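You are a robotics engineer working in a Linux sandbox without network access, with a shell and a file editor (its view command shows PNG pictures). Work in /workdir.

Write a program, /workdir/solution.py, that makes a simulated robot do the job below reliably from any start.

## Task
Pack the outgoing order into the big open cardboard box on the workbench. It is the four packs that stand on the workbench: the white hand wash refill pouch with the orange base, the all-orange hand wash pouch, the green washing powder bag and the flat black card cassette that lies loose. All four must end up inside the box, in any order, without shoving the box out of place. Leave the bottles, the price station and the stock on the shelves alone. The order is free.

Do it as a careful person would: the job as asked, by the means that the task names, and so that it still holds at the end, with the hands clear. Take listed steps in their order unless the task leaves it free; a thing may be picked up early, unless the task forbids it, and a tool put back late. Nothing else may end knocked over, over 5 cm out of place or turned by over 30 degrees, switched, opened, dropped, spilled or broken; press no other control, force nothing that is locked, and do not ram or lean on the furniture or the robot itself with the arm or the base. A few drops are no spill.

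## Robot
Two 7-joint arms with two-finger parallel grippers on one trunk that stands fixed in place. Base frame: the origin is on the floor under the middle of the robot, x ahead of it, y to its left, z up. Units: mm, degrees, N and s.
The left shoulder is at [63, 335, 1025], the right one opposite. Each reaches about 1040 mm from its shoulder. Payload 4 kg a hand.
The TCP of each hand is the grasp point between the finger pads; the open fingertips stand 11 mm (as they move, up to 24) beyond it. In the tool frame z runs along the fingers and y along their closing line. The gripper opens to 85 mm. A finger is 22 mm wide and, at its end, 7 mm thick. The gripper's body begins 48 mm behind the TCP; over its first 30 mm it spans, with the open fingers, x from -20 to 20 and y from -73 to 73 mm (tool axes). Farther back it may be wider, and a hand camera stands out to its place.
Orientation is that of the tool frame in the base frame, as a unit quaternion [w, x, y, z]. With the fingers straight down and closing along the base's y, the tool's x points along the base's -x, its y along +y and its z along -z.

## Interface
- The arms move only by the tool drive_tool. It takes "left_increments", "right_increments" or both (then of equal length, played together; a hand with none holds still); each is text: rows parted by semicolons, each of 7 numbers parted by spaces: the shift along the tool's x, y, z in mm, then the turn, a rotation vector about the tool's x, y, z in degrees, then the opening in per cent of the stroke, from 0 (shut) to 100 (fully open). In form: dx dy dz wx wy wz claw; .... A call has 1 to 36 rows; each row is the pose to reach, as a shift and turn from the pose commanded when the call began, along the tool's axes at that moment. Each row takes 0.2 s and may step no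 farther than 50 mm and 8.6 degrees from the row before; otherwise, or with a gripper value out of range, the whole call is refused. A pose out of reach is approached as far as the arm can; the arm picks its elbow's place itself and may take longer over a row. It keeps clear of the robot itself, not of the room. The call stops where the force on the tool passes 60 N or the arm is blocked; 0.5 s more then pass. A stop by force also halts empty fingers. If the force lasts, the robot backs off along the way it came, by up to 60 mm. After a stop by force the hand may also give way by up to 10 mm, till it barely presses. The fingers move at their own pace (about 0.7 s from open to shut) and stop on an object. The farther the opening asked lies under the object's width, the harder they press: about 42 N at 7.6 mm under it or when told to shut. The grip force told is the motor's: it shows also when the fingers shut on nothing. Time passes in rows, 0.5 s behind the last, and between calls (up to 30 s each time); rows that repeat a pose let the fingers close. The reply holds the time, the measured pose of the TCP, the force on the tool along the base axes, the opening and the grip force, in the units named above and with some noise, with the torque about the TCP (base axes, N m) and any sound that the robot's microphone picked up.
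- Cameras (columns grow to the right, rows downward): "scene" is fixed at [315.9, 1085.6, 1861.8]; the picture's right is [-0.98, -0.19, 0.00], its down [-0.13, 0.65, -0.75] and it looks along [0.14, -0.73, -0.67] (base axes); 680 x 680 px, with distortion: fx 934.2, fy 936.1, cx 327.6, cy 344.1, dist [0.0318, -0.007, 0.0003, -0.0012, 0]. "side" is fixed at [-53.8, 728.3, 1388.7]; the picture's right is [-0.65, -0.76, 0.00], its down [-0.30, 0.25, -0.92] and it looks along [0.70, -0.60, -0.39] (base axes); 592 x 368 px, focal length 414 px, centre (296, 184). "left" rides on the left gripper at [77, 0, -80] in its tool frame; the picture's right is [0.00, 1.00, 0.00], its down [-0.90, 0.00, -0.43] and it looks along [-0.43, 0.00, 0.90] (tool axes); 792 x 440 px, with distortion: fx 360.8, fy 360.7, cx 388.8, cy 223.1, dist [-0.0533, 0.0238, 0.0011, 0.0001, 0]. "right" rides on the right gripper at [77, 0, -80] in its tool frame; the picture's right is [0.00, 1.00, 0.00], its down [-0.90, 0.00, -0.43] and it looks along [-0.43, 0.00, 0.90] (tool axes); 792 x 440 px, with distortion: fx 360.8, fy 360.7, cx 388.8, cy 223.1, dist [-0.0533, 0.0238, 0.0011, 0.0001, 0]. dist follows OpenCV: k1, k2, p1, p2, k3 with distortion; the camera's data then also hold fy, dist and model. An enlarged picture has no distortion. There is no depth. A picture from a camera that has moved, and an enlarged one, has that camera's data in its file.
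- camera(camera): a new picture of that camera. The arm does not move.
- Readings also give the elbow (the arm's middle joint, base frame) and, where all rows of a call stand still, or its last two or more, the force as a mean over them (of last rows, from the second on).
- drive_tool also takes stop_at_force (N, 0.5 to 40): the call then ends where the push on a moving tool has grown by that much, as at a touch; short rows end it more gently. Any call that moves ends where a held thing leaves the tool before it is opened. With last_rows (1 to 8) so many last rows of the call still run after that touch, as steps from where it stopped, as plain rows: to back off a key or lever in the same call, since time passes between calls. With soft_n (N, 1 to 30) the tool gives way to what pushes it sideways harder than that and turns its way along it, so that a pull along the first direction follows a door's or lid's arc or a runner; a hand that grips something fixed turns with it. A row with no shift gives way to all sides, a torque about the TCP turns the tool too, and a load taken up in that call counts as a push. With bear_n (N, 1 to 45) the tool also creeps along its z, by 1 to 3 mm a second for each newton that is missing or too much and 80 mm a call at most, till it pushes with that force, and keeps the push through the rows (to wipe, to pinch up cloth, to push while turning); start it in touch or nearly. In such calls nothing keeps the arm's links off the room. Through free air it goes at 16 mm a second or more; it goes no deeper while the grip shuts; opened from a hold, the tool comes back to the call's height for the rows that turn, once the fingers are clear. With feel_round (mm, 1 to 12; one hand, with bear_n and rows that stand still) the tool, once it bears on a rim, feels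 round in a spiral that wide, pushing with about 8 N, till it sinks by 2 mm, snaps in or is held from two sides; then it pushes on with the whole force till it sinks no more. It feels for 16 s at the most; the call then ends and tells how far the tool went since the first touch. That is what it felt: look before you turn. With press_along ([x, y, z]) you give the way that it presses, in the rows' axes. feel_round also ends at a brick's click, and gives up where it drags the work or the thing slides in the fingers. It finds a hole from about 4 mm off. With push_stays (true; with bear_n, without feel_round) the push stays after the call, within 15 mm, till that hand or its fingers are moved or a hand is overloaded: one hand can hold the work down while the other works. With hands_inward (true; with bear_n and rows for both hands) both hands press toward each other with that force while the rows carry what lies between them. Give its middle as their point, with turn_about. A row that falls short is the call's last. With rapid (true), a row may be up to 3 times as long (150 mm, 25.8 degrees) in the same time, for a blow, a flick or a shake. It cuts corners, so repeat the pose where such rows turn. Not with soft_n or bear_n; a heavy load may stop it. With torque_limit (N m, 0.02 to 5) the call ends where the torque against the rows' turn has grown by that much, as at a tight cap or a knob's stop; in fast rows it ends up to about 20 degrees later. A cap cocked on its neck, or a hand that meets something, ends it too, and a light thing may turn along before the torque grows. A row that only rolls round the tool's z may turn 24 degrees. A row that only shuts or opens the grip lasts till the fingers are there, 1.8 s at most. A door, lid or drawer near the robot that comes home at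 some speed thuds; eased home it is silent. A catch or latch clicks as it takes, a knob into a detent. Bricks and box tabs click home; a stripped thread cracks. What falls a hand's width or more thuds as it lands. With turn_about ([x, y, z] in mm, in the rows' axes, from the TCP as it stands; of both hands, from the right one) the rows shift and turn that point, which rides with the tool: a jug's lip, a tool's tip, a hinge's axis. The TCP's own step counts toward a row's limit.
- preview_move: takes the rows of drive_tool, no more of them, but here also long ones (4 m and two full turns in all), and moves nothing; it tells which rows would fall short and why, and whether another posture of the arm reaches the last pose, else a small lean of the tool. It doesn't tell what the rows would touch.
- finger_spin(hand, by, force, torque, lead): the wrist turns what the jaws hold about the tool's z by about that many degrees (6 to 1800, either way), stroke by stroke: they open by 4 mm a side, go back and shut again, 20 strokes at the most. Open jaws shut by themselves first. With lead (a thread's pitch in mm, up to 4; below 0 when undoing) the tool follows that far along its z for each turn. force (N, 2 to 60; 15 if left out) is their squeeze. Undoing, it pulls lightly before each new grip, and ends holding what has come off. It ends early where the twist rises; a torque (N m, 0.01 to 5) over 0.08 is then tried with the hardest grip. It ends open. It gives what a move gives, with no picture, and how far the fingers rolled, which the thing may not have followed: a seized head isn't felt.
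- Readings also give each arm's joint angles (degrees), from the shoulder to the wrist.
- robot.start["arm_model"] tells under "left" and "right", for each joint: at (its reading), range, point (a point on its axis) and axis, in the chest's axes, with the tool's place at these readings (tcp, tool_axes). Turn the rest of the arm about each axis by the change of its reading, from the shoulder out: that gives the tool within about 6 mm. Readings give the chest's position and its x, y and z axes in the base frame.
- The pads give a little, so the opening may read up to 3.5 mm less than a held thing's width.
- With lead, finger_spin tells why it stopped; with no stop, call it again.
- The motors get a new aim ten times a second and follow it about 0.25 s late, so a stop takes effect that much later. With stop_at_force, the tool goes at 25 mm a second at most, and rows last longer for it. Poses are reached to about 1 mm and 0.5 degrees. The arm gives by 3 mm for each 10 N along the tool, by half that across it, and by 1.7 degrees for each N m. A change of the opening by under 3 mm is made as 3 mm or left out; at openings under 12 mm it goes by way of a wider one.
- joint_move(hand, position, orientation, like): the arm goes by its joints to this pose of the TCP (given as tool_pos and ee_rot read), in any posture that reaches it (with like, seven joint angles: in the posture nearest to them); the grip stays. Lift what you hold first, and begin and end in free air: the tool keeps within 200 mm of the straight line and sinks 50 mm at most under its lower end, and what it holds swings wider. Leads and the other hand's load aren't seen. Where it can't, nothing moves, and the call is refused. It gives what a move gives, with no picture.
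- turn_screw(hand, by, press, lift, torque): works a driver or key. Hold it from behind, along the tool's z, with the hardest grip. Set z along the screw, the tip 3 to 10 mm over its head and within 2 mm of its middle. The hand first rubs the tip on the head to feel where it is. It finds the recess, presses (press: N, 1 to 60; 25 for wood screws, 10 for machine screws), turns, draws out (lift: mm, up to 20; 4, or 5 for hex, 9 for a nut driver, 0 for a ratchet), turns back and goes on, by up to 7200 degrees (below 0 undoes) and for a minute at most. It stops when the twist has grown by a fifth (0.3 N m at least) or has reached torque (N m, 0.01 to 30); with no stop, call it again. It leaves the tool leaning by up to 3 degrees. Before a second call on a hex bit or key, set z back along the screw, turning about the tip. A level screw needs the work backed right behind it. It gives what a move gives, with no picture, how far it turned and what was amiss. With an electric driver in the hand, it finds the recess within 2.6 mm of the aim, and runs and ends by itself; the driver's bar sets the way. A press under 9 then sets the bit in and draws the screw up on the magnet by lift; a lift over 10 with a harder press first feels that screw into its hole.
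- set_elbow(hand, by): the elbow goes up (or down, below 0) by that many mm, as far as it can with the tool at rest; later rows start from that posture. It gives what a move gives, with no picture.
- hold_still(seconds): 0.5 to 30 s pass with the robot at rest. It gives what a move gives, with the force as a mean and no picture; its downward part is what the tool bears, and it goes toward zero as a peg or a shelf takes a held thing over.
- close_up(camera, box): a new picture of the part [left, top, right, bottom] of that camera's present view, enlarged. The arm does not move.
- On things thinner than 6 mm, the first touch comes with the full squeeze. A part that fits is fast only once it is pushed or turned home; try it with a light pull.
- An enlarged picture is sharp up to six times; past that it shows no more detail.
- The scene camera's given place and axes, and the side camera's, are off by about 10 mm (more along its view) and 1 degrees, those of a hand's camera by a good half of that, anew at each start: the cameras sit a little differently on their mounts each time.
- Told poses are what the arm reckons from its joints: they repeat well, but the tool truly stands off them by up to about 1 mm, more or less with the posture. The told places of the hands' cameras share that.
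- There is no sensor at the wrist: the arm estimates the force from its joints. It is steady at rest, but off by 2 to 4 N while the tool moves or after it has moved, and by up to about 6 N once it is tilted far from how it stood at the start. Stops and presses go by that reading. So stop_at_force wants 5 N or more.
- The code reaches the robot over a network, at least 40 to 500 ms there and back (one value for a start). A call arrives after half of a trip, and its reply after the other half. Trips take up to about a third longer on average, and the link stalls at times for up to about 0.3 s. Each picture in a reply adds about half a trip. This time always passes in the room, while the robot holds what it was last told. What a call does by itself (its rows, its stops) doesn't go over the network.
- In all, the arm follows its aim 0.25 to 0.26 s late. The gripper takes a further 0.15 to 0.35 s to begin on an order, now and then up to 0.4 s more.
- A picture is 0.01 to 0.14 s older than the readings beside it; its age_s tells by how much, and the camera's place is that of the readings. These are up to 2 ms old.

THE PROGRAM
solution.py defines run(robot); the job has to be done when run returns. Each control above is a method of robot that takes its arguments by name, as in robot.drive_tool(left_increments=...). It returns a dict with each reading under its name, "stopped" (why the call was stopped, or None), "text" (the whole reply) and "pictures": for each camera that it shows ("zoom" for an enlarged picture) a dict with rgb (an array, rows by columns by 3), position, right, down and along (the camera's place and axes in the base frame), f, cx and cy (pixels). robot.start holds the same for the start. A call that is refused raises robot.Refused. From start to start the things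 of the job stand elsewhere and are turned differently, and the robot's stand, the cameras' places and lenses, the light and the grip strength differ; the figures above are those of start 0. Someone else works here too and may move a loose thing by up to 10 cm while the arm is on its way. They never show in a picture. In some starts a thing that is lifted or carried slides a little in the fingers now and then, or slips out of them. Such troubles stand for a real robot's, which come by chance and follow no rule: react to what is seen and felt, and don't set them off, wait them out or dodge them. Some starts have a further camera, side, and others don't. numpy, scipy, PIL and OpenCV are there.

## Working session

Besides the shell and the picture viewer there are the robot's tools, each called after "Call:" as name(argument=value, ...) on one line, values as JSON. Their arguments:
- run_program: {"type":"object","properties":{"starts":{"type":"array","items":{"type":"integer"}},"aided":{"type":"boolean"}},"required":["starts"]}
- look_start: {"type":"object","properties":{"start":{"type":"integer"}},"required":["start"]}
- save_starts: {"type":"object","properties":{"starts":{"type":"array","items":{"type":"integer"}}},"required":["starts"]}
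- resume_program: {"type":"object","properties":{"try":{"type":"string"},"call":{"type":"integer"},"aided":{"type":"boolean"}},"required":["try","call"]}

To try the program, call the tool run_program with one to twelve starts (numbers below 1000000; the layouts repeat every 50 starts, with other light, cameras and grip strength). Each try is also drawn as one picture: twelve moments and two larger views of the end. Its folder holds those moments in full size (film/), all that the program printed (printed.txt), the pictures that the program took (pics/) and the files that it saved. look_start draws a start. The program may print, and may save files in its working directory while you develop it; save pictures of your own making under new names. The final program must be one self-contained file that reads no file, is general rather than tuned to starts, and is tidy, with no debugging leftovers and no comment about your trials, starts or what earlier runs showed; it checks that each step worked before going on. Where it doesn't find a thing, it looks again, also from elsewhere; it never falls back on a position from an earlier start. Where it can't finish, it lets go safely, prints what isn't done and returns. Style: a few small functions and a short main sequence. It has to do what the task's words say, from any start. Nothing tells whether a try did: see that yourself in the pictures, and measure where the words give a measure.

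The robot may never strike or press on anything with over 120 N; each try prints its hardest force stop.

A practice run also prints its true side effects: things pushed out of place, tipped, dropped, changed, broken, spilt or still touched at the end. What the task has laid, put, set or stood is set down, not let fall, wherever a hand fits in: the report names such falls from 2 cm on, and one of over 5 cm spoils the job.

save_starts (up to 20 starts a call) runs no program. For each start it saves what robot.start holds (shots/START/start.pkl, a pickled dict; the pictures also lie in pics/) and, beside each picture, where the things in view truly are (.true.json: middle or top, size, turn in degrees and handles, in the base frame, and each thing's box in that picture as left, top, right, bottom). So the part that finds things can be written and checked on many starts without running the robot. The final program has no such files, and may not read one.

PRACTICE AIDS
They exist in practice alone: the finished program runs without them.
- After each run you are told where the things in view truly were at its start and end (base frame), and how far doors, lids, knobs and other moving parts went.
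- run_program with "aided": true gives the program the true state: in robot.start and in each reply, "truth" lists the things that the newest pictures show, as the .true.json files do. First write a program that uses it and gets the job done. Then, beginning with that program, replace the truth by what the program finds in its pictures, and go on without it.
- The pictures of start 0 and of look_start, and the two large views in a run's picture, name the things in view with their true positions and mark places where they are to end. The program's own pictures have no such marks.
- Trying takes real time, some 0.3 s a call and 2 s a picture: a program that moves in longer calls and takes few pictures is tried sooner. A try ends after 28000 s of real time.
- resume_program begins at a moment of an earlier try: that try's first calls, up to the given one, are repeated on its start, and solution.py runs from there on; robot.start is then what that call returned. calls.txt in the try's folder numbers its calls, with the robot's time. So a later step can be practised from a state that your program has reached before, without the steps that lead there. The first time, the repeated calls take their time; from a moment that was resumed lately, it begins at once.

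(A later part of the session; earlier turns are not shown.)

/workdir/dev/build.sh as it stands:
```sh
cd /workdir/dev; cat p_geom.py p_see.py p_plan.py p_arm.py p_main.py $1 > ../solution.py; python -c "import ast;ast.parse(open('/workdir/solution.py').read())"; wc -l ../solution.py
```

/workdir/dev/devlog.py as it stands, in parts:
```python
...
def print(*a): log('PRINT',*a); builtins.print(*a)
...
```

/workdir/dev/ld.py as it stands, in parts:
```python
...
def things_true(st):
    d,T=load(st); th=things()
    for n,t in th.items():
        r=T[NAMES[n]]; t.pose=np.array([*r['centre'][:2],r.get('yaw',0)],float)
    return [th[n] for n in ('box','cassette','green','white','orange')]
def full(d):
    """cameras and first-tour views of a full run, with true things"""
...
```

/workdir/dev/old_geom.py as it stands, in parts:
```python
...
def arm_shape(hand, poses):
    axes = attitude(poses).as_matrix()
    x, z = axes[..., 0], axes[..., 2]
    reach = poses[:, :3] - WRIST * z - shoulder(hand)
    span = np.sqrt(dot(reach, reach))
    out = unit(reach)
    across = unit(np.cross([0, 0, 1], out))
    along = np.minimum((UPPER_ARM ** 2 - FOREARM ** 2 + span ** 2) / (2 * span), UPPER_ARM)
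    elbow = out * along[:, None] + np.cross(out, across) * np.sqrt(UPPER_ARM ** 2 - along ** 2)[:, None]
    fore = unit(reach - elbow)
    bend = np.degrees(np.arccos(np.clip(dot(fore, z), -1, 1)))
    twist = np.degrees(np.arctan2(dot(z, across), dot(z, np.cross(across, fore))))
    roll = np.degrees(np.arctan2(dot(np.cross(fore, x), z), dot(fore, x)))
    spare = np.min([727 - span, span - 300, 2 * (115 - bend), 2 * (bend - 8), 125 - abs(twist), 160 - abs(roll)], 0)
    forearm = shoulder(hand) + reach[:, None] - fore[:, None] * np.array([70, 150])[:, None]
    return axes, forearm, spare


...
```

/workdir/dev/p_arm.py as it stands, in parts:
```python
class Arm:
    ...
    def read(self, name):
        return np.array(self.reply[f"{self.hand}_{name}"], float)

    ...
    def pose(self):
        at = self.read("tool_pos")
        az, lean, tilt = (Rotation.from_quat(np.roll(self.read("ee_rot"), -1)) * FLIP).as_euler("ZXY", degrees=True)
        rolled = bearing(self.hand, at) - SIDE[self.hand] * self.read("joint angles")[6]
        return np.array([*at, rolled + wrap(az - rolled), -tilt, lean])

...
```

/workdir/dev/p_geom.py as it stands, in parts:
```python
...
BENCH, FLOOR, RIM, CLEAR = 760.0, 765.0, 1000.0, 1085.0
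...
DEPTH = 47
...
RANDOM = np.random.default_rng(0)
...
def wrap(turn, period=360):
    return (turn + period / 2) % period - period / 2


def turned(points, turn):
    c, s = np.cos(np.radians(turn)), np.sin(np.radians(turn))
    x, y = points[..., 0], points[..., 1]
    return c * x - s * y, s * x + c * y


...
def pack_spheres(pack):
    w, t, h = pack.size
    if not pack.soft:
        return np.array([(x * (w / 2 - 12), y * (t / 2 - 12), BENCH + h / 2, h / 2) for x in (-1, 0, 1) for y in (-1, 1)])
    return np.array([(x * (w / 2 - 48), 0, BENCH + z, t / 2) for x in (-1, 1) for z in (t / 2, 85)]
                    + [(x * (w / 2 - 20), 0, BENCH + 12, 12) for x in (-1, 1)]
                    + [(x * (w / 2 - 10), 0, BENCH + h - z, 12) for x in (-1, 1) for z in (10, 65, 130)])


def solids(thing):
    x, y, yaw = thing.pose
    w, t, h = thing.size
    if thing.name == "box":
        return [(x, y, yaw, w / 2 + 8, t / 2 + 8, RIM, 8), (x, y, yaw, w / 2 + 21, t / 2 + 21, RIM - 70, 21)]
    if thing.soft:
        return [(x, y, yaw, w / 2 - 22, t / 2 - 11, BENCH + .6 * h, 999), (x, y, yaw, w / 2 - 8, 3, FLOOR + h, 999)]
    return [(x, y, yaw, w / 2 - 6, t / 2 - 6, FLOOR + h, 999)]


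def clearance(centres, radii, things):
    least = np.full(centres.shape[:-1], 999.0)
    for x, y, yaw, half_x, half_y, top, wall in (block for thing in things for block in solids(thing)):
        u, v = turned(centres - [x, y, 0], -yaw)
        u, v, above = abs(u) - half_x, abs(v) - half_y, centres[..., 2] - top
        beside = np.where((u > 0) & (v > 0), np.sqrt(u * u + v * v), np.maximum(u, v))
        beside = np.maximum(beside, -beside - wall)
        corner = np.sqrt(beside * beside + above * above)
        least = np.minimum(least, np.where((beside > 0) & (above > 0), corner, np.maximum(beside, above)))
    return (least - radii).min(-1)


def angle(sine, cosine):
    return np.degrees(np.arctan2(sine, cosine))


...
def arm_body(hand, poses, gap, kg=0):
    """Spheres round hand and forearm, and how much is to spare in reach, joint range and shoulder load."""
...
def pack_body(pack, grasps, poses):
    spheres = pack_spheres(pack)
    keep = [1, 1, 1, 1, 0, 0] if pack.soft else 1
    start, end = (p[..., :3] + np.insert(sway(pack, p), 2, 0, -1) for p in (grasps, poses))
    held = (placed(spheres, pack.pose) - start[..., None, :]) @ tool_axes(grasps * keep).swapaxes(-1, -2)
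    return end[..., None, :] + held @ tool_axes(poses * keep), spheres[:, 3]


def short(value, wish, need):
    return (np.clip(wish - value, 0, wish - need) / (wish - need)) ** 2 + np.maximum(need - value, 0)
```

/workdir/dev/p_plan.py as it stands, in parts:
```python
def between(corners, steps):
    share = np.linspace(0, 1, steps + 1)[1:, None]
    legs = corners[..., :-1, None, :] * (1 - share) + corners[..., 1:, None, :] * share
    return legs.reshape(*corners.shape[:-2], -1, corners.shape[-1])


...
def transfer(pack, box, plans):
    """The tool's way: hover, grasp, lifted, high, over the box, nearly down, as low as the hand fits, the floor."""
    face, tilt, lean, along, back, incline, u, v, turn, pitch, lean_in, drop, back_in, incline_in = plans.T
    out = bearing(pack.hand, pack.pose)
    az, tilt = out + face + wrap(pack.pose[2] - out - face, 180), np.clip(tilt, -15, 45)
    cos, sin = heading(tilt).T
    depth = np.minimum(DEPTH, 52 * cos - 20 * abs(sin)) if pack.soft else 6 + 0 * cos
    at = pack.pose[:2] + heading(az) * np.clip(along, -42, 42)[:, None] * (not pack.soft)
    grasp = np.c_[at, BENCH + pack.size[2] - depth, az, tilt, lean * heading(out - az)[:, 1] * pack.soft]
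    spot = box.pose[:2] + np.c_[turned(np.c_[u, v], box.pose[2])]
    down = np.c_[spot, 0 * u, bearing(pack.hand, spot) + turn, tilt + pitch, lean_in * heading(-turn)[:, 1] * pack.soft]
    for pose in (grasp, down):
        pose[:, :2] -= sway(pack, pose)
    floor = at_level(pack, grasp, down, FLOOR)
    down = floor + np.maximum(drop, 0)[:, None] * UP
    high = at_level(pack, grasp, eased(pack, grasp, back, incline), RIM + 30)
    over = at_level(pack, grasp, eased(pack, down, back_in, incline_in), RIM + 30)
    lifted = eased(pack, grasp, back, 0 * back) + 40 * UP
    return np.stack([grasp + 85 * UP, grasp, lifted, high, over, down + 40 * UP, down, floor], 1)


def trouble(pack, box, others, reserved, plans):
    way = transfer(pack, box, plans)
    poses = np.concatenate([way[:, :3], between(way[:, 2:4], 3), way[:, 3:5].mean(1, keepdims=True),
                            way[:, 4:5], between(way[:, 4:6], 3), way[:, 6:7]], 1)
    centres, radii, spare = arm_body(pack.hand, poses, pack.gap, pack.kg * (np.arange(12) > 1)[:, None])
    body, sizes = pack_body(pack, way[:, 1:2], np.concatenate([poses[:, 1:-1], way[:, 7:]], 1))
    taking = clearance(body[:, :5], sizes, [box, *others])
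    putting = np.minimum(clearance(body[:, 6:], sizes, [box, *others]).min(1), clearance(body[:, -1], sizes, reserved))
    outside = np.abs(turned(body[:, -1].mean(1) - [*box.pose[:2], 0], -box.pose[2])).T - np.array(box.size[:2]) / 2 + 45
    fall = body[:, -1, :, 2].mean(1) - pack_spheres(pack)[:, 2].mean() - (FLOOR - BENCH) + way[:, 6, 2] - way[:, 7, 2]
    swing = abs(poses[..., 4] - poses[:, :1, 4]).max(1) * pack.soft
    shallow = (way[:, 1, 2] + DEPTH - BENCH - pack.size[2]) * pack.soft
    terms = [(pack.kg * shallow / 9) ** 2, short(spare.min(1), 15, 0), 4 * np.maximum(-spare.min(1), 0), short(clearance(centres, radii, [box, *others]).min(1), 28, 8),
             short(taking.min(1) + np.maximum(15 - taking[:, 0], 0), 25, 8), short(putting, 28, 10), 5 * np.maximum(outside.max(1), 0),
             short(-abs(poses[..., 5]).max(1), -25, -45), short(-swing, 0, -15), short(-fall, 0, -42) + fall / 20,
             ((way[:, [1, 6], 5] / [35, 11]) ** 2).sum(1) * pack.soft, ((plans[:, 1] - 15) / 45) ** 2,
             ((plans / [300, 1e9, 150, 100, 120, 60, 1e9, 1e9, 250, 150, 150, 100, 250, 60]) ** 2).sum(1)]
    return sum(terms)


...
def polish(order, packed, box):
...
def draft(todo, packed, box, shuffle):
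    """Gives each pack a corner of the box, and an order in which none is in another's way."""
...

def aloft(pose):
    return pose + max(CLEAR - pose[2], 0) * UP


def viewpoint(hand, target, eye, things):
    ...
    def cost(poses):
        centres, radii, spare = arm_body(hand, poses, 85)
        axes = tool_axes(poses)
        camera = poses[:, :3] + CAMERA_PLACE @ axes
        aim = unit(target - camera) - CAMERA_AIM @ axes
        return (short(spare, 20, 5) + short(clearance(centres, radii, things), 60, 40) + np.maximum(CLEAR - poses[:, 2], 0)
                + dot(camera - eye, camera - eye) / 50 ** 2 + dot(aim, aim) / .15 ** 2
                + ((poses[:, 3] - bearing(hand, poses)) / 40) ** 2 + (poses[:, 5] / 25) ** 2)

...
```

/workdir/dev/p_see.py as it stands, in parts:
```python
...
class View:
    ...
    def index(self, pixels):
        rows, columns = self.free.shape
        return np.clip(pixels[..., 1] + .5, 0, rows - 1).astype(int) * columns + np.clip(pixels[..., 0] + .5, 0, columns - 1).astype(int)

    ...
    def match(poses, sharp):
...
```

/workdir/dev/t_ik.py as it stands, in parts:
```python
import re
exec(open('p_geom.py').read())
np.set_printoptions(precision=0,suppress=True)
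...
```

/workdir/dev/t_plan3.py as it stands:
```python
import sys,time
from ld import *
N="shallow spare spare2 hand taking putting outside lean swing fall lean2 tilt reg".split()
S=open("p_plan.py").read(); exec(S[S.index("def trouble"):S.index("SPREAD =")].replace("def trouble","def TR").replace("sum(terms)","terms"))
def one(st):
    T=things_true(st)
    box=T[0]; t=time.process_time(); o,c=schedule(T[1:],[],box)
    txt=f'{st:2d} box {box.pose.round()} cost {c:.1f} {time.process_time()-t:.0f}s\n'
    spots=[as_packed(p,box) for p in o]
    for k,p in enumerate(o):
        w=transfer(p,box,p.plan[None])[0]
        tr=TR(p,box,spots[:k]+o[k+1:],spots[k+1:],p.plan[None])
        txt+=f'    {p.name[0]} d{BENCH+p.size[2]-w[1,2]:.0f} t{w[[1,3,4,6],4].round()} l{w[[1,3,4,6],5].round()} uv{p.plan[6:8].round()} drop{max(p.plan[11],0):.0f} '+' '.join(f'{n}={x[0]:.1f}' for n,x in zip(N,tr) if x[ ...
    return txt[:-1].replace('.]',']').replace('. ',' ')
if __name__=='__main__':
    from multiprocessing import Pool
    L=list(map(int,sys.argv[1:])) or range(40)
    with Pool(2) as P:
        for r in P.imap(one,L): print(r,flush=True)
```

Call:
resume_program(try="058_start39", call=89, aided=true)

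```text
start 39: the program ran to its end; ended at 254 s after 4 calls; force stops 0; side effects: none; picture: runs/060_start39/film.png
truly, at the start (base frame, mm): card cassette middle [509.0, 350.0, 775.0], turned -50.0 degrees; open cardboard box middle [786.0, 62.0, 880.0], turned -168.0 degrees; sandal hand wash pouch middle [610.0, -588.0, 872.0], turned 111.0 degrees; washing powder bag middle [844.0, 511.0, 870.0], turned 91.0 degrees; hand wash refill pouch middle [726.0, -305.0, 872.0], turned -149.0 degrees
truly, at the end (base frame, mm): card cassette middle [878.0, 92.0, 781.0], turned -14.0 degrees; open cardboard box middle [786.0, 62.0, 880.0], turned -168.0 degrees; sandal hand wash pouch middle [610.0, -588.0, 872.0], turned 111.0 degrees; washing powder bag middle [705.0, 107.0, 875.0]; hand wash refill pouch middle [779.0, 4.0, 877.0]; middle workbench drawer middle [682.0, -130.0, 638.0], slid to 0.0 (shut 0.0, open 475.0)
truly, parts that move: price station power key slides from 0 (shut) to 2 (open) mm: -0 at the start, -0 to -0 on the way, -0 at the end; left workbench drawer slides from 0 (shut) to 475 (open) mm: 0 at the start, 0 to 0 on the way, 0 at the end; middle workbench drawer slides from 0 (shut) to 475 (open) mm: 0 at the start, 0 to 0 on the way, 0 at the end; price station lid turns from 0 (shut) to 92 (open) degrees: -0 at the start, -0 to -0 on the way, -0 at the end; price station print key slides from 0 (shut) to 2 (open) mm: -0 at the start, -0 to -0 on the way, -0 at the end; right workbench drawer slides from 0 (shut) to 475 (open) mm: 0 at the start, 0 to 0 on the way, 0 at the end
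start 242.1 [ 706.  -27. 1215.   52.   30.   -8.] 2.4 [ 0.9 -0.2 -6.7] ([5, -2, -81], [[36, -34, -175], [66, 3, -188], [-26, 24, -115], [-66, -5, 26]], 36)
near 245.7 [773.  -8. 990.  52.  30.  -9.] 1.6 [-0.6  0.5 -7.3] ([6, 0, -86], [[27, -34, -118], [67, 1, -194], [-12, 35, -102], [-64, 3, 22]], 32)
down 248.0 [772.  -8. 965.  52.  30.  -9.] 2.0 [-1.3  0.1 -3. ] ([7, -1, -86], [[28, -35, -117], [68, 0, -193], [-9, 34, -118], [-63, 3, 22]], 31)
open 250.8 [772.  -7. 964.  52.  30.  -9.] 54.8 [-0.1 -0.6  0.5] ([13, 3, -87], [[12, -35, -118], [75, 2, 10], [-7, 37, -103], [-48, 7, 25]], 25)
up 253.5 [ 772.   -7. 1024.   52.   30.   -9.] 54.8 [-1.   0.5 -0.8] ([13, 2, -147], [[12, -35, -179], [75, 0, -50], [-7, 37, -163], [-49, 7, -35]], -35)
```

```bash
cd /workdir/dev; cat > skew.py <<'E'
import sys,re,glob
import numpy as np
np.set_printoptions(precision=2,suppress=True,linewidth=200)
R=[]
for d in sorted(sum((glob.glob(f'/workdir/runs/{r}*') for r in sys.argv[1:]),[])):
    try: L=open(d+'/log.txt').read().split('\n')
    except OSError: continue
    for i,l in enumerate(L):
        m=re.match(r'TAKE (green|white|orange) -> True',l)
        if not m: continue
        g=np.array(re.search(r'[lr] \[([^\]]*)\]',L[i-2])[1].split(),float); rows=[]
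        for k in L[i+1:]:
            if not k.lstrip().startswith(('carry','lower')): break
            u=re.search(r'uvz=\[([^\]]*)\]',k)
            if u: rows.append((np.array(re.search(r'[lr] \[([^\]]*)\]',k)[1].split(),float),np.array(u[1].split(),float),k.split()[0]))
        if len(rows)<4 or rows[2][2]!='lower' or 'STOP' in L[i+3]: continue
        R.append([('green','white','orange').index(m[1]),g[4],rows[0][0][4]-g[4],rows[1][0][4]-g[4],rows[2][0][4]-g[4],rows[0][1][0],rows[1][1][0],rows[2][1][0],rows[2][0][5],g[5],rows[2][1][1]])
R=np.array(R); print(len(R))
for k,name in ((5,'high'),(6,'over'),(7,'near')):
    A=np.c_[np.ones(len(R)),R[:,1]-20,R[:,2:k-2]]; x=np.linalg.lstsq(A,R[:,k],rcond=None)[0]; print(name,x,'sd',R[:,k].std().round(1),'resid',(R[:,k]-A@x).std().round(1))
for n in range(3): print(n,np.sort(R[R[:,0]==n,7]).astype(int))
print('dtilt',np.sort(R[:,4]).round().astype(int))
A=np.c_[np.ones(len(R)),R[:,8:10]]; x=np.linalg.lstsq(A,R[:,10],rcond=None)[0]; print('v',x,(R[:,10]-A@x).std())
E
python skew.py 051 052 053 054 057 058
```

```text
56
high [ 0.85 -0.04  1.15] sd 5.1 resid 4.3
over [-3.63 -0.25  0.07  1.34] sd 6.8 resid 5.1
near [-3.   -0.27  0.18  0.29  0.98] sd 8.2 resid 5.8
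0 [-9 -9 -8 -6 -5 -4 -3 -2 -1  0  1  4  4  6  6 10 12 13 13]
1 [-8 -8 -6 -4 -4 -3 -3 -1 -1  1  2  4  7  7  7 11 12 17 18]
2 [-17 -15 -15 -11  -8  -6  -6  -4  -4  -2  -2   0   2   2   2   5  13  15]
dtilt [-9 -8 -7 -7 -6 -6 -6 -6 -5 -5 -4 -4 -4 -4 -4 -4 -3 -3 -3 -2 -2 -2 -2 -1 -1  0  0  0  1  1  2  2  3  5  5  5  5  5  6  6  6  6  7  7  8  8  8  8  9 10 10 10 11 12 13 13]
v [0.69 0.31 0.04] 2.983724416372621
```

```bash
cd /workdir/dev; mkdir -p bak2; cp p_*.py devlog.py bak2/; python - <<'E'
s=open('p_geom.py').read()
s=s.replace("+ [(x * (w / 2 - 20), 0, BENCH + 12, 12) for x in (-1, 1)]","+ [(x * (w / 2 - 12), 0, BENCH + 12, 12) for x in (-1, 1)]")
s=s.replace("return [(x, y, yaw, w / 2 - 6, t / 2 - 6, FLOOR + h, 999)]","return [(x, y, yaw, w / 2 + 6, t / 2 + 6, FLOOR + h, 999)]")
s=s.replace("keep = [1, 1, 1, 1, 0, 0] if pack.soft else 1","keep = [1, 1, 1, 1, .8, 0] if pack.soft else 1")
s=s.replace('''    least = np.full(centres.shape[:-1], 999.0)
''','''    least = np.full(centres.shape[:-1], 999.0)
''').replace("u, v = turned(centres - [x, y, 0], -yaw)","u, v = turned(centres[..., :2] - np.stack([x, y], -1), -yaw)")
open('p_geom.py','w').write(s)
E
cat ld.py; export OMP_NUM_THREADS=1; python - <<'E'
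import sys; sys.path.insert(0,'/workdir/dev')
from ld import *
import cProfile,pstats
T=things_true(8); box=T[0]
pr=cProfile.Profile(); pr.enable(); o=draft(T[1:],[],box,False); print(polish(o,[],box)); pr.disable()
pstats.Stats(pr).sort_stats('cumtime').print_stats(16)
E
```

```text
from common import *
import time,sys
for f in ('p_geom','p_plan','p_see'): exec(open(f'/workdir/dev/{f}.py').read())
def things():
    return {t.name:t for t in [Thing('box',(362,271,240),0,.75),Thing('cassette',(114,74,30),.2,1.5),Thing('green',(160,78,220),1.05,1.1),Thing('white',(125,72,225),.75,.8),Thing('orange',(135,74,225),.75,1.1)]}
def survey(d):
    cams={h:Camera() for h in SIDE}; rs=[rec(f'{d}/sv_{h}_{k}.pkl') for h in SIDE for k in range(4)]
    views=[View(r['pic'],cams[r['hand']]) for r in rs]; key='/workdir/dev/out/cam_'+d.split('/')[-1]+'.pkl'
    if os.path.exists(key):
        for c,v in zip(cams.values(),pickle.load(open(key,'rb'))): c.offset,c.wood=v
    else:
        calibrate(views,list(cams.values())); pickle.dump([(c.offset,c.wood) for c in cams.values()],open(key,'wb'))
    return cams,views,rs[-1]
def perr(p,t):
    u,v=turned(p[:2]-t[:2],-t[2]); return np.array([u,v,wrap(p[2]-t[2],180)])
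def things_true(st):
    d,T=load(st); th=things()
    for n,t in th.items():
        r=T[NAMES[n]]; t.pose=np.array([*r['centre'][:2],r.get('yaw',0)],float)
    return [th[n] for n in ('box','cassette','green','white','orange')]
def full(d):
    """cameras and first-tour views of a full run, with true things"""
    cams={h:Camera() for h in SIDE}; st=pickle.load(open(d+'/v000_start.pkl','rb'))
    rs=[rec(f) for f in sorted(glob.glob(d+'/v*_tour.pkl'))[:8]]
    views=[View(st[h]|{'rgb':cv2.imdecode(st[h]['rgb'],1)},cams[h]) for h in SIDE]+[View(r['pic'],cams[r['hand']]) for r in rs]
    key='/workdir/dev/out/cam2_'+d.split('/')[-1]+'.pkl'
    if os.path.exists(key):
        for c,v in zip(cams.values(),pickle.load(open(key,'rb'))): c.__dict__.update(v)
    else:
        calibrate(views,list(cams.values())); pickle.dump([c.__dict__ for c in cams.values()],open(key,'wb'))
    T=things()
    for n,t in T.items(): t.pose=tp(rs[-1],n)
    return cams,views,T
def fulls(*runs): return sorted(os.path.dirname(f) for r in runs for f in glob.glob(f'/workdir/runs/{r}*/v008_tour.pkl'))
15.13428769107731
         901395 function calls in 4.034 seconds

   Ordered by: cumulative time
   List reduced from 157 to 16 due to restriction <16>

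   ncalls  tottime  percall  cumtime  percall filename:lineno(function)
       20    0.023    0.001    3.948    0.197 <string>:80(minimise)
      212    0.104    0.000    3.918    0.018 <string>:42(trouble)
        1    0.000    0.000    3.085    3.085 <string>:91(draft)
        5    0.000    0.000    3.063    0.613 <string>:65(plan_one)
      159    0.006    0.000    2.992    0.019 <string>:66(<lambda>)
      848    1.777    0.002    2.301    0.003 <string>:141(clearance)
        1    0.000    0.000    0.949    0.949 <string>:81(polish)
       48    0.001    0.000    0.903    0.019 <string>:85(<lambda>)
      237    0.032    0.000    0.620    0.003 <string>:21(transfer)
      948    0.109    0.000    0.610    0.001 <string>:190(pack_body)
      212    0.170    0.001    0.583    0.003 <string>:173(arm_body)
     2320    0.061    0.000    0.460    0.000 <string>:96(tool_axes)
      711    0.010    0.000    0.400    0.001 <string>:9(at_level)
     6150    0.365    0.000    0.365    0.000 <string>:48(turned)
      212    0.026    0.000    0.292    0.001 <string>:157(posture)
```

```bash
cd /workdir/dev; export OMP_NUM_THREADS=1; python - <<'E'
s=open('p_geom.py').read()
old=s[s.index('def clearance'):s.index('def angle')]
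new='''def clearance(centres, radii, things):
    """The least distance from a set of spheres to the things."""
    px, py, pz = (np.float32(centres[..., k]) for k in range(3))
    least = np.float32(999) + 0 * pz
    for block in (block for thing in things for block in solids(thing)):
        x, y, yaw, half_x, half_y, top, wall = map(np.float32, block)
        c, s = np.cos(np.radians(yaw)), np.sin(np.radians(yaw))
        u, v = abs(c * (px - x) + s * (py - y)) - half_x, abs(c * (py - y) - s * (px - x)) - half_y
        beside = outside_corner(u, v)
        least = np.minimum(least, outside_corner(np.maximum(beside, -beside - wall), pz - top))
    return (least - radii).min(-1)


'''
s=s.replace(old,'''def outside_corner(a, b):
    return np.sqrt(np.maximum(a, 0) ** 2 + np.maximum(b, 0) ** 2) + np.minimum(np.maximum(a, b), 0)


'''+new)
open('p_geom.py','w').write(s)
E
python - <<'E'
import sys; sys.path.insert(0,'/workdir/dev')
from ld import *
import cProfile,pstats
T=things_true(8); box=T[0]
pr=cProfile.Profile(); pr.enable(); o=draft(T[1:],[],box,False); print(polish(o,[],box)); pr.disable()
pstats.Stats(pr).sort_stats('cumtime').print_stats(14)
E
```

```text
15.134281557980009
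         853875 function calls in 2.773 seconds

   Ordered by: cumulative time
   List reduced from 156 to 14 due to restriction <14>

   ncalls  tottime  percall  cumtime  percall filename:lineno(function)
       20    0.024    0.001    2.682    0.134 <string>:80(minimise)
      212    0.057    0.000    2.605    0.012 <string>:42(trouble)
        1    0.000    0.000    2.076    2.076 <string>:91(draft)
        5    0.000    0.000    2.056    0.411 <string>:65(plan_one)
      159    0.036    0.000    1.985    0.012 <string>:66(<lambda>)
      848    0.281    0.000    0.879    0.001 <string>:145(clearance)
      212    0.292    0.001    0.728    0.003 <string>:178(arm_body)
        1    0.000    0.000    0.697    0.697 <string>:81(polish)
       48    0.010    0.000    0.638    0.013 <string>:85(<lambda>)
      948    0.119    0.000    0.637    0.001 <string>:195(pack_body)
      237    0.035    0.000    0.621    0.003 <string>:21(transfer)
     9504    0.477    0.000    0.477    0.000 <string>:141(outside_corner)
     2320    0.064    0.000    0.476    0.000 <string>:96(tool_axes)
      711    0.010    0.000    0.398    0.001 <string>:9(at_level)
```

```bash
cd /workdir/dev; cp p_plan.py p_plan_old.py; cp p_geom.py p_geom_old.py; python - <<'E'
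s=open('p_geom.py').read()
s=s.replace('''    """The least distance from a set of spheres to the things."""
''','''    """The distance from each sphere to the nearest of the things."""
''').replace("    return (least - radii).min(-1)\n","    return least - radii\n")
s=s.replace('''def short(value, wish, need):
    return (np.clip(wish - value, 0, wish - need) / (wish - need)) ** 2 + np.maximum(need - value, 0)
''','''def short(value, wish, need):
    """Nothing for a value that is as wished, 1 for one that just does, and steeply more below that."""
    return np.maximum(wish - value, 0) / (wish - need) + np.maximum(need - value, 0) / 6
''')
open('p_geom.py','w').write(s)
s=open('p_plan.py').read()
a=s.index('def trouble'); b=s.index('def aloft')
new='''def standing(pack, way):
    """The pack as it stands at the end of its way."""
    middle = pack_body(pack, way[..., 1, :], way[..., 7, :])[0].mean(-2)
    return replace(pack, pose=np.array([middle[..., 0], middle[..., 1], way[..., 7, 3]]), packed=True)


def flaws(pack, way, things):
    """For each way, a row of figures that should all be small."""
    poses = np.concatenate([way[:, :3], between(way[:, 2:4], 3), way[:, 3:5].mean(1, keepdims=True),
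                            way[:, 4:5], between(way[:, 4:6], 3), way[:, 6:7]], 1)
    centres, radii, spare = arm_body(pack.hand, poses, pack.gap, pack.kg * (np.arange(12) > 1)[:, None])
    body, sizes = pack_body(pack, way[:, 1:2], np.concatenate([poses[:, 1:-1], way[:, 7:]], 1))
    for_hand, for_pack = clearance(centres, radii, things), clearance(body, sizes, things)
    taking = for_pack[:, 1:5] + np.maximum(15 - for_pack[:, :1].min(2, keepdims=True), 0)
    fall = body[:, -1, :, 2].mean(1) - pack_spheres(pack)[:, 2].mean() - (FLOOR - BENCH) + way[:, 6, 2] - way[:, 7, 2]
    shallow = way[:, 1, 2] + DEPTH - BENCH - pack.size[2]
    hanging = [pack.kg * shallow / 9, (way[:, [3, 4, 6], 4] - way[:, 1:2, 4]) / [20, 20, 15], way[:, [1, 6], 5] / [35, 11]]
    return np.column_stack([short(spare, 15, 0) / 2 + np.maximum(-spare, 0) / 2, short(for_hand.min(1), 28, 8) * .7,
                            short(taking.min(1), 25, 8) * .7, short(for_pack[:, 6:].min(1), 28, 10) * .7,
                            short(-abs(way[..., 5]), -25, -45) * .7, (fall + 10) / 30, (way[:, 1, 4] - 15) / 45, *hanging * pack.soft])


LOW = np.array([-80, -15, -40, -42, -60, -30, -140, -95, -110, -30, -40, 0, -60, -30])
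HIGH = np.array([80, 45, 40, 42, 150, 40, 140, 95, 110, 85, 40, 50, 150, 40])
EASE = np.array([300, 1e9, 150, 100, 120, 60, 1e9, 1e9, 250, 150, 150, 100, 250, 60])


def improve(order, packed, box, rounds):
    """Adjusts the plans of all packs together, for the given order; tells how much is still amiss."""
    def errors(plans):
        things, rows = [box, *packed], []
        for k, pack in enumerate(order):
            plan = plans.reshape(len(plans), len(order), -1)[:, k]
            way = transfer(pack, box, plan)
            rows += [flaws(pack, way, things + order[k + 1:]), plan / EASE]
            things.append(standing(pack, way[:, None, None]))
        return np.hstack(rows)

    def slopes(plans):
        rows = errors(plans + np.eye(len(plans) + 1, len(plans), -1) / 2)
        return 2 * (rows[1:] - rows[0]).T

    low, high = np.tile(LOW, len(order)), np.tile(HIGH, len(order))
    fit = least_squares(lambda plans: errors(plans[None])[0], np.hstack([pack.plan for pack in order]), slopes, (low, high),
                        x_scale=high - low, max_nfev=rounds, ftol=1e-3)
    for pack, plan in zip(order, np.split(fit.x, len(order))):
        pack.plan = plan
    return 2 * fit.cost


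def draft(todo):
    """The packs in a random order, mostly with the flat one first, and with random places in the box."""
    order = [replace(pack) for pack in sorted(todo, key=lambda pack: RANDOM.random() + .7 * pack.soft)]
    for pack in order:
        pack.plan = RANDOM.uniform(LOW, HIGH)
        pack.plan[[1, 2, 3, 4, 5, 9, 10, 11, 12, 13]] = [20, 5, 0, 20, 5, 0, 0, 5, 10, 5]
        if not pack.soft and RANDOM.random() < .6:
            pack.plan[[1, 3, 9]] = -10, 40, 60
    return order


def schedule(todo, packed, box):
    """The packs in the order to take them, each with its plan."""
    tried = []
    for attempt in range(ATTEMPTS):
        order = draft(todo) if attempt or any(pack.plan is None for pack in todo) else todo
        tried.append((improve(order, packed, box, 25), order))
    return tried


'''
s=s[:a]+new+s[b:]
s=s.replace("az, tilt = out + face + wrap(pack.pose[2] - out - face, 180), np.clip(tilt, -15, 45)","az = out + face + wrap(pack.pose[2] - out - face, 180)")
s=s.replace("np.clip(along, -42, 42)[:, None]","along[:, None]").replace("np.maximum(drop, 0)[:, None]","drop[:, None]")
s=s.replace('''        return (short(spare, 20, 5) + short(clearance(centres, radii, things), 60, 40) +''','''        return (short(spare, 20, 5) ** 2 + short(clearance(centres, radii, things).min(1), 60, 40) ** 2 +''')
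open('p_plan.py','w').write(s)
E
cat > t_j.py <<'E'
from ld import *
import ld
ld.ATTEMPTS=12
def one(st):
    T=things_true(st); box=T[0]; t=time.process_time(); tr=schedule(T[1:],[],box)
    txt=f'{st} {box.pose} {time.process_time()-t:.0f}s '+' '.join(f"{c:.0f}{''.join(p.name[0] for p in o)}" for c,o in sorted(tr,key=lambda x:x[0]))
    c,o=min(tr,key=lambda x:x[0]); return txt+f' -> {improve(o,[],box,100):.1f}'
if __name__=='__main__':
    from multiprocessing import Pool
    with Pool(2) as P:
        for r in P.imap(one,list(map(int,sys.argv[1:])) or range(40)): print(r,flush=True)
E
export OMP_NUM_THREADS=1; python t_j.py 0 8 31 38
```

```text
0 [716.  21.  78.] 9s 6cgwo 6cgwo 7cowg 8owcg 8cowg 11cgow 12cowg 22cgow 55cwgo 109cwog 172cogw 182cwog -> 5.1
8 [869.  80. -97.] 9s 28cwog 32cwog 36cowg 43cgwo 43cgow 45cogw 81cwgo 98cgow 106cowg 110cowg 222cgwo 274owcg -> 26.9
31 [829. -27.  79.] 8s 19cogw 20cogw 29gcow 31cwog 32cgwo 33cowg 39cowg 43cgow 43cogw 57cowg 69cwog 91cwgo -> 18.9
38 [917.  77.  75.] 8s 75cogw 82gcow 87cwog 112cowg 117cgow 131cogw 138cowg 164cwgo 207cowg 227cwog 260cgwo 618cogw -> 74.5
```

```bash
cd /workdir/dev; cat > judge.py <<'E'
from ld import *
def margins(order,box,packed=[]):
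    things=[box,*packed]; out=[]
    for k,p in enumerate(order):
        way=transfer(p,box,p.plan[None]); T=things+order[k+1:]
        poses=np.concatenate([way[:,:3],between(way[:,2:4],6),between(way[:,3:5],4),between(way[:,4:6],6),way[:,6:7]],1)
        c,r,spare=arm_body(p.hand,poses,p.gap,p.kg*(np.arange(20)>1)[:,None])
        body,sz=pack_body(p,way[:,1:2],np.concatenate([poses[:,1:-1],way[:,7:]],1))
        cl=lambda b,t: clearance(b,sz,t).min() if t else 99
        w=way[0]
        out.append(dict(n=p.name[0],spare=spare.min(),hand=clearance(c,r,T).min(),take=(clearance(body[:,1:8],sz,T).min()+max(15-clearance(body[:,0],sz,T).min(),0)),wall=cl(body[:,11:],[box]),
            cas=cl(body[:,11:],[t for t in things[1:] if not t.soft]),oth=cl(body[:,11:],[t for t in things[1:] if t.soft]),lean=abs(w[:,5]).max(),ldown=abs(w[6,5]),
            swing=abs(w[:,4]-w[1,4]).max()*p.soft,pitch=abs(w[6,4]-w[1,4])*p.soft,drop=w[6,2]-w[7,2],depth=BENCH+p.size[2]-w[1,2],tilt=w[6,4]))
        things.append(standing(p,w))
    return out
def summary(m):
    s=' '.join(f"{k}={min(min(x[k] for x in m),99):.0f}" for k in ('spare','hand','take','wall','cas','oth'))
    s+=' '+' '.join(f"{k}={max(x[k] for x in m if x['n']!='c'):.0f}" for k in ('lean','ldown','swing','pitch'))
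    c=[x for x in m if x['n']=='c'][0]
    return ''.join(x['n'] for x in m)+' '+s+f" gdepth={[x['depth'] for x in m if x['n']=='g'][0]:.0f} drop={max(x['drop'] for x in m if x['n']!='c'):.0f} cdrop={c['drop']:.0f} ctilt={c['tilt']:.0f}"
E
cat > t_j.py <<'E'
from judge import *
import ld
OLD={}
for f in ('p_geom_old','p_plan_old'): exec(open(f'/workdir/dev/{f}.py').read(),OLD)
def one(st):
    T=things_true(st); box=T[0]; t=time.process_time()
    if os.environ.get('OLD'): o,c=OLD['schedule'](T[1:],[],box); o=[replace(p,plan=np.r_[p.plan[0],np.clip(p.plan[1],-15,45),p.plan[2],np.clip(p.plan[3],-42,42),p.plan[4:11],max(p.plan[11],0),p.plan[12:]]) for p in o]
    else:
        ld.ATTEMPTS=30; c,o=min(schedule(T[1:],[],box),key=lambda x:x[0]); c=improve(o,[],box,100)
    return f'{st:2d} x{box.pose[0]:.0f} {time.process_time()-t:.0f}s {c:.1f} '+summary(margins(o,box))
if __name__=='__main__':
    from multiprocessing import Pool
    with Pool(2) as P:
        for r in P.imap(one,list(map(int,sys.argv[1:])) or range(40)): print(r,flush=True)
E
export OMP_NUM_THREADS=1; OLD=1 python t_j.py 0 8 15 24 30 31 36 38;  python t_j.py 0 8 15 24 30 31 36 38
```

```text
 0 x716 2s 1.6 cgwo spare=14 hand=18 take=41 wall=18 cas=17 oth=18 lean=21 ldown=1 swing=10 pitch=2 gdepth=45 drop=0 cdrop=0 ctilt=15
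 8 x869 28s 7.5 cgwo spare=0 hand=9 take=91 wall=9 cas=9 oth=9 lean=6 ldown=2 swing=12 pitch=11 gdepth=37 drop=32 cdrop=0 ctilt=29
15 x888 34s 9.0 cwgo spare=1 hand=8 take=44 wall=10 cas=10 oth=11 lean=21 ldown=8 swing=14 pitch=14 gdepth=35 drop=31 cdrop=2 ctilt=29
24 x912 36s 14.6 cwgo spare=2 hand=8 take=49 wall=2 cas=6 oth=-0 lean=10 ldown=4 swing=11 pitch=7 gdepth=36 drop=35 cdrop=0 ctilt=32
30 x858 26s 6.2 cwgo spare=4 hand=10 take=99 wall=15 cas=13 oth=12 lean=20 ldown=2 swing=13 pitch=11 gdepth=42 drop=19 cdrop=0 ctilt=35
31 x829 27s 6.5 cwog spare=0 hand=8 take=99 wall=13 cas=14 oth=14 lean=20 ldown=4 swing=11 pitch=11 gdepth=38 drop=23 cdrop=0 ctilt=27
36 x841 18s 5.3 cwog spare=0 hand=11 take=68 wall=10 cas=10 oth=15 lean=9 ldown=1 swing=15 pitch=15 gdepth=38 drop=0 cdrop=0 ctilt=31
38 x917 45s 30.5 wcgo spare=0 hand=-8 take=99 wall=-10 cas=-9 oth=4 lean=18 ldown=4 swing=15 pitch=15 gdepth=31 drop=36 cdrop=2 ctilt=49
 0 x716 21s 4.1 cowg spare=5 hand=16 take=39 wall=18 cas=13 oth=26 lean=21 ldown=2 swing=9 pitch=3 gdepth=44 drop=2 cdrop=0 ctilt=25
 8 x869 21s 26.9 cwog spare=-0 hand=4 take=97 wall=18 cas=9 oth=10 lean=7 ldown=3 swing=17 pitch=17 gdepth=36 drop=33 cdrop=1 ctilt=35
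15 x888 19s 37.7 cgow spare=-1 hand=4 take=44 wall=8 cas=4 oth=11 lean=18 ldown=5 swing=24 pitch=24 gdepth=37 drop=36 cdrop=3 ctilt=26
24 x912 21s 45.5 cowg spare=-1 hand=6 take=51 wall=10 cas=4 oth=7 lean=12 ldown=7 swing=29 pitch=29 gdepth=37 drop=33 cdrop=30 ctilt=46
30 x858 22s 19.4 cgow spare=0 hand=9 take=99 wall=18 cas=6 oth=18 lean=12 ldown=1 swing=28 pitch=28 gdepth=46 drop=25 cdrop=4 ctilt=36
31 x829 20s 22.1 cowg spare=-0 hand=9 take=99 wall=12 cas=14 oth=10 lean=10 ldown=6 swing=20 pitch=20 gdepth=37 drop=34 cdrop=5 ctilt=45
36 x841 21s 13.6 cgwo spare=0 hand=9 take=54 wall=22 cas=22 oth=15 lean=17 ldown=4 swing=13 pitch=9 gdepth=40 drop=27 cdrop=0 ctilt=43
38 x917 21s 75.3 cwgo spare=-2 hand=-5 take=94 wall=-9 cas=8 oth=13 lean=18 ldown=3 swing=29 pitch=29 gdepth=35 drop=48 cdrop=20 ctilt=53
```

```bash
cd /workdir/dev; python - <<'E'
s=open('p_plan.py').read()
old=s[s.index("    hanging = [pack.kg"):s.index("LOW = ")]
new='''    swing = abs(way[:, [3, 4, 6], 4] - way[:, 1:2, 4])
    hanging = [pack.kg * shallow / 9, short(-swing, 0, -15) * [.7, .7, 1] + np.maximum(swing - 15, 0) / 3, way[:, [1, 6], 5] / [35, 11]]
    return np.column_stack([short(spare, 8, 0) / 4 + np.maximum(-spare, 0), short(for_hand.min(1), 24, 6) * .6,
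                            short(taking.min(1), 25, 8) * .6, short(for_pack[:, 6:].min(1), 26, 8) * .6,
                            short(-abs(way[..., 5]), -25, -45) * .7, (fall + 10) / 35, (way[:, 1, 4] - 15) / 45, *hanging * pack.soft])


'''
s=s.replace(old,new)
open('p_plan.py','w').write(s)
s=open('t_j.py').read()
s=s.replace("c=improve(o,[],box,100)","c=improve(o,[],box,100); cs=[c]\n        for i in range(10):\n            q=[replace(p,plan=np.clip(p.plan+RANDOM.standard_normal(14)*(HIGH-LOW)*.03,LOW+.01,HIGH-.01)) for p in o]; d=improve(q,[],box,25); cs.append(d)\n            if d<c: c,o=d,q\n        print(np.round(cs,1))")
open('t_j.py','w').write(s)
E
export OMP_NUM_THREADS=1; python t_j.py 0 8 15 24 30 31 36 38
```

```text
 0 x716 27s 2.4 cowg spare=4 hand=16 take=40 wall=17 cas=14 oth=23 lean=21 ldown=1 swing=10 pitch=1 gdepth=45 drop=3 cdrop=0 ctilt=24
 8 x869 28s 18.1 ocgw spare=-0 hand=7 take=95 wall=13 cas=9 oth=10 lean=6 ldown=2 swing=15 pitch=15 gdepth=36 drop=32 cdrop=1 ctilt=23
15 x888 31s 28.5 cwgo spare=-0 hand=6 take=44 wall=9 cas=-7 oth=9 lean=15 ldown=7 swing=15 pitch=15 gdepth=37 drop=36 cdrop=19 ctilt=40
24 x912 27s 24.2 cgwo spare=-0 hand=9 take=47 wall=9 cas=8 oth=8 lean=10 ldown=6 swing=14 pitch=14 gdepth=37 drop=41 cdrop=12 ctilt=52
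30 x858 29s 12.2 cwgo spare=0 hand=7 take=99 wall=17 cas=14 oth=13 lean=22 ldown=2 swing=13 pitch=7 gdepth=39 drop=33 cdrop=3 ctilt=43
31 x829 26s 11.7 cowg spare=-0 hand=11 take=99 wall=9 cas=8 oth=13 lean=16 ldown=6 swing=13 pitch=10 gdepth=39 drop=23 cdrop=3 ctilt=40
36 x841 29s 16.3 cwog spare=-0 hand=4 take=55 wall=8 cas=7 oth=9 lean=7 ldown=7 swing=14 pitch=14 gdepth=39 drop=34 cdrop=1 ctilt=13
38 x917 29s 42.7 cogw spare=-0 hand=0 take=95 wall=-3 cas=6 oth=8 lean=15 ldown=14 swing=15 pitch=15 gdepth=26 drop=50 cdrop=42 ctilt=39
[42.6 30.3 35.9 31.  26.4 21.6 19.2 20.1 18.7 19.1 18.1]
[32.3 30.  38.8 27.4 26.2 24.3 30.8 34.4 25.2 24.2 25.7]
[27.9 26.7 24.7 18.1 13.8 13.7 12.2 12.6 13.  13.4 12.6]
[45.6 23.5 22.1 18.6 21.9 18.9 19.7 16.4 16.3 16.4 16.9]
[2.6 2.6 2.5 2.5 2.4 2.4 2.5 2.5 2.5 2.5 2.5]
[53.3 46.1 45.5 41.2 53.1 29.6 34.1 35.1 45.9 30.2 28.5]
[19.4 19.9 16.5 14.4 13.4 12.3 12.3 11.7 13.1 12.6 11.8]
[60.9 54.4 55.8 62.1 87.5 59.3 47.8 44.1 43.4 49.3 42.7]
```

```bash
cd /workdir/dev; cp p_plan.py bak2/p_plan_lm.py; cp p_geom.py bak2/p_geom_lm.py; cp p_plan_old.py p_plan.py; cp p_geom_old.py p_geom.py; sh build.sh devlog.py; export OMP_NUM_THREADS=1; time python t_plan3.py 38 24 15 8 22 34
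```

```text
890 ../solution.py
38 box [917  77  75] cost 30.4 37s
    w d34 t[32 34 42 42] l[ 2 -1 -4 -4] uv[-116   34] drop25 shallow=1.2 spare=1.0 hand=0.9 putting=2.7 fall=2.2
    c d6 t[-15  -0  61  48] l[0 6 0 0] uv[ 32 -66] drop2 spare=1.0 hand=16.9 putting=0.8 fall=3.1 reg=0.7
    g d31 t[35 38 48 50] l[ -5 -19   0   0] uv[33 72] drop26 shallow=3.6 spare=1.0 putting=21.3 swing=1.0 fall=2.7
    o d23 t[44 39 54 45] l[-6 -3  1  2] uv[-59  76] drop33 shallow=3.9 spare=0.8 hand=0.7 putting=3.0 fall=2.3
24 box [ 912   29 -157] cost 9.9 35s
    c d6 t[24 25 54 38] l[ 0  2 -3  0] uv[-14  -4] drop20 spare=0.6 hand=0.8 fall=2.1
    w d32 t[34 29 44 34] l[  6   2 -11  -9] uv[108  90] drop33 shallow=1.6 hand=0.8 putting=3.8 fall=2.3 lean2=0.7
    g d33 t[33 37 40 39] l[ 3  8 -0 -0] uv[ 93 -69] drop33 shallow=2.7 spare=0.7 hand=1.0 putting=1.8 fall=2.8
    o d30 t[36 33 46 35] l[-2 -2  8  4] uv[105  10] drop22 shallow=1.9 spare=0.5 putting=1.4 fall=1.4
15 box [888  71 -87] cost 8.7 34s
    c d6 t[27 28 42 27] l[ 0 -3  6  0] uv[-44  -1] drop0 hand=0.7
    o d33 t[32 31 43 41] l[ 2  4 -1 -2] uv[116 -50] drop21 shallow=1.3 hand=1.0 putting=0.9 swing=0.5 fall=1.8
    g d36 t[28 34 42 43] l[ -7 -10  -3  -3] uv[-117  -41] drop30 shallow=1.5 spare=1.0 hand=0.8 putting=1.0 swing=0.9 fall=3.1
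    w d26 t[41 42 51 42] l[12 18  7  5] uv[ 43 -61] drop18 shallow=3.1 spare=0.8 hand=0.9 putting=1.0 fall=1.2
 8 box [869  80 -97] cost 7.4 28s
    c d6 t[14 13 41 30] l[-0 -2  1  0] uv[-32  38] drop0 hand=0.6 fall=0.7
    w d34 t[31 33 38 37] l[ 5  3 -2 -2] uv[113 -30] drop19 shallow=1.1 hand=0.9 putting=0.9 fall=1.5
    g d36 t[28 29 39 39] l[ 3 10  1  1] uv[-119  -41] drop24 shallow=1.5 spare=0.9 hand=0.9 putting=0.9 swing=0.6 fall=2.3
    o d29 t[37 46 47 37] l[-4  8  4  2] uv[ 46 -59] drop19 shallow=2.2 spare=0.8 hand=0.7 putting=1.0 fall=1.2
22 box [863  28  29] cost 8.0 30s
    c d6 t[29 29 43 30] l[ 0 -1  6  0] uv[-85 -53] drop0 putting=3.8
    g d37 t[28 35 39 41] l[ 1 10  2  2] uv[-16  67] drop26 shallow=1.4 spare=1.0 hand=0.9 putting=0.8 swing=0.7 fall=2.6
    w d33 t[33 38 38 25] l[-2  7 15  2] uv[-111   55] drop17 shallow=1.3 hand=0.7 putting=1.2 fall=1.3
    o d25 t[43 43 56 58] l[-0 14  3  3] uv[ -7 -39] drop1 shallow=3.4 spare=1.0 putting=1.0 swing=1.1 fall=0.6
34 box [765 -18 -23] cost 2.5 2s
    c d6 t[30 29 37 30] l[ 0 -1 -2  0] uv[74 44] drop0 
    g d42 t[19 24 26 19] l[-21 -28   8   2] uv[-76  38] drop0 
    w d40 t[23 27 31 16] l[-17 -28   0  -1] uv[ 17 -62] drop0 hand=0.8
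    o d47 t[12 12 15 11] l[ -2  -2 -20   1] uv[-109  -52] drop0 
real	1m36.598s
user	2m32.893s
sys	0m14.086s
```

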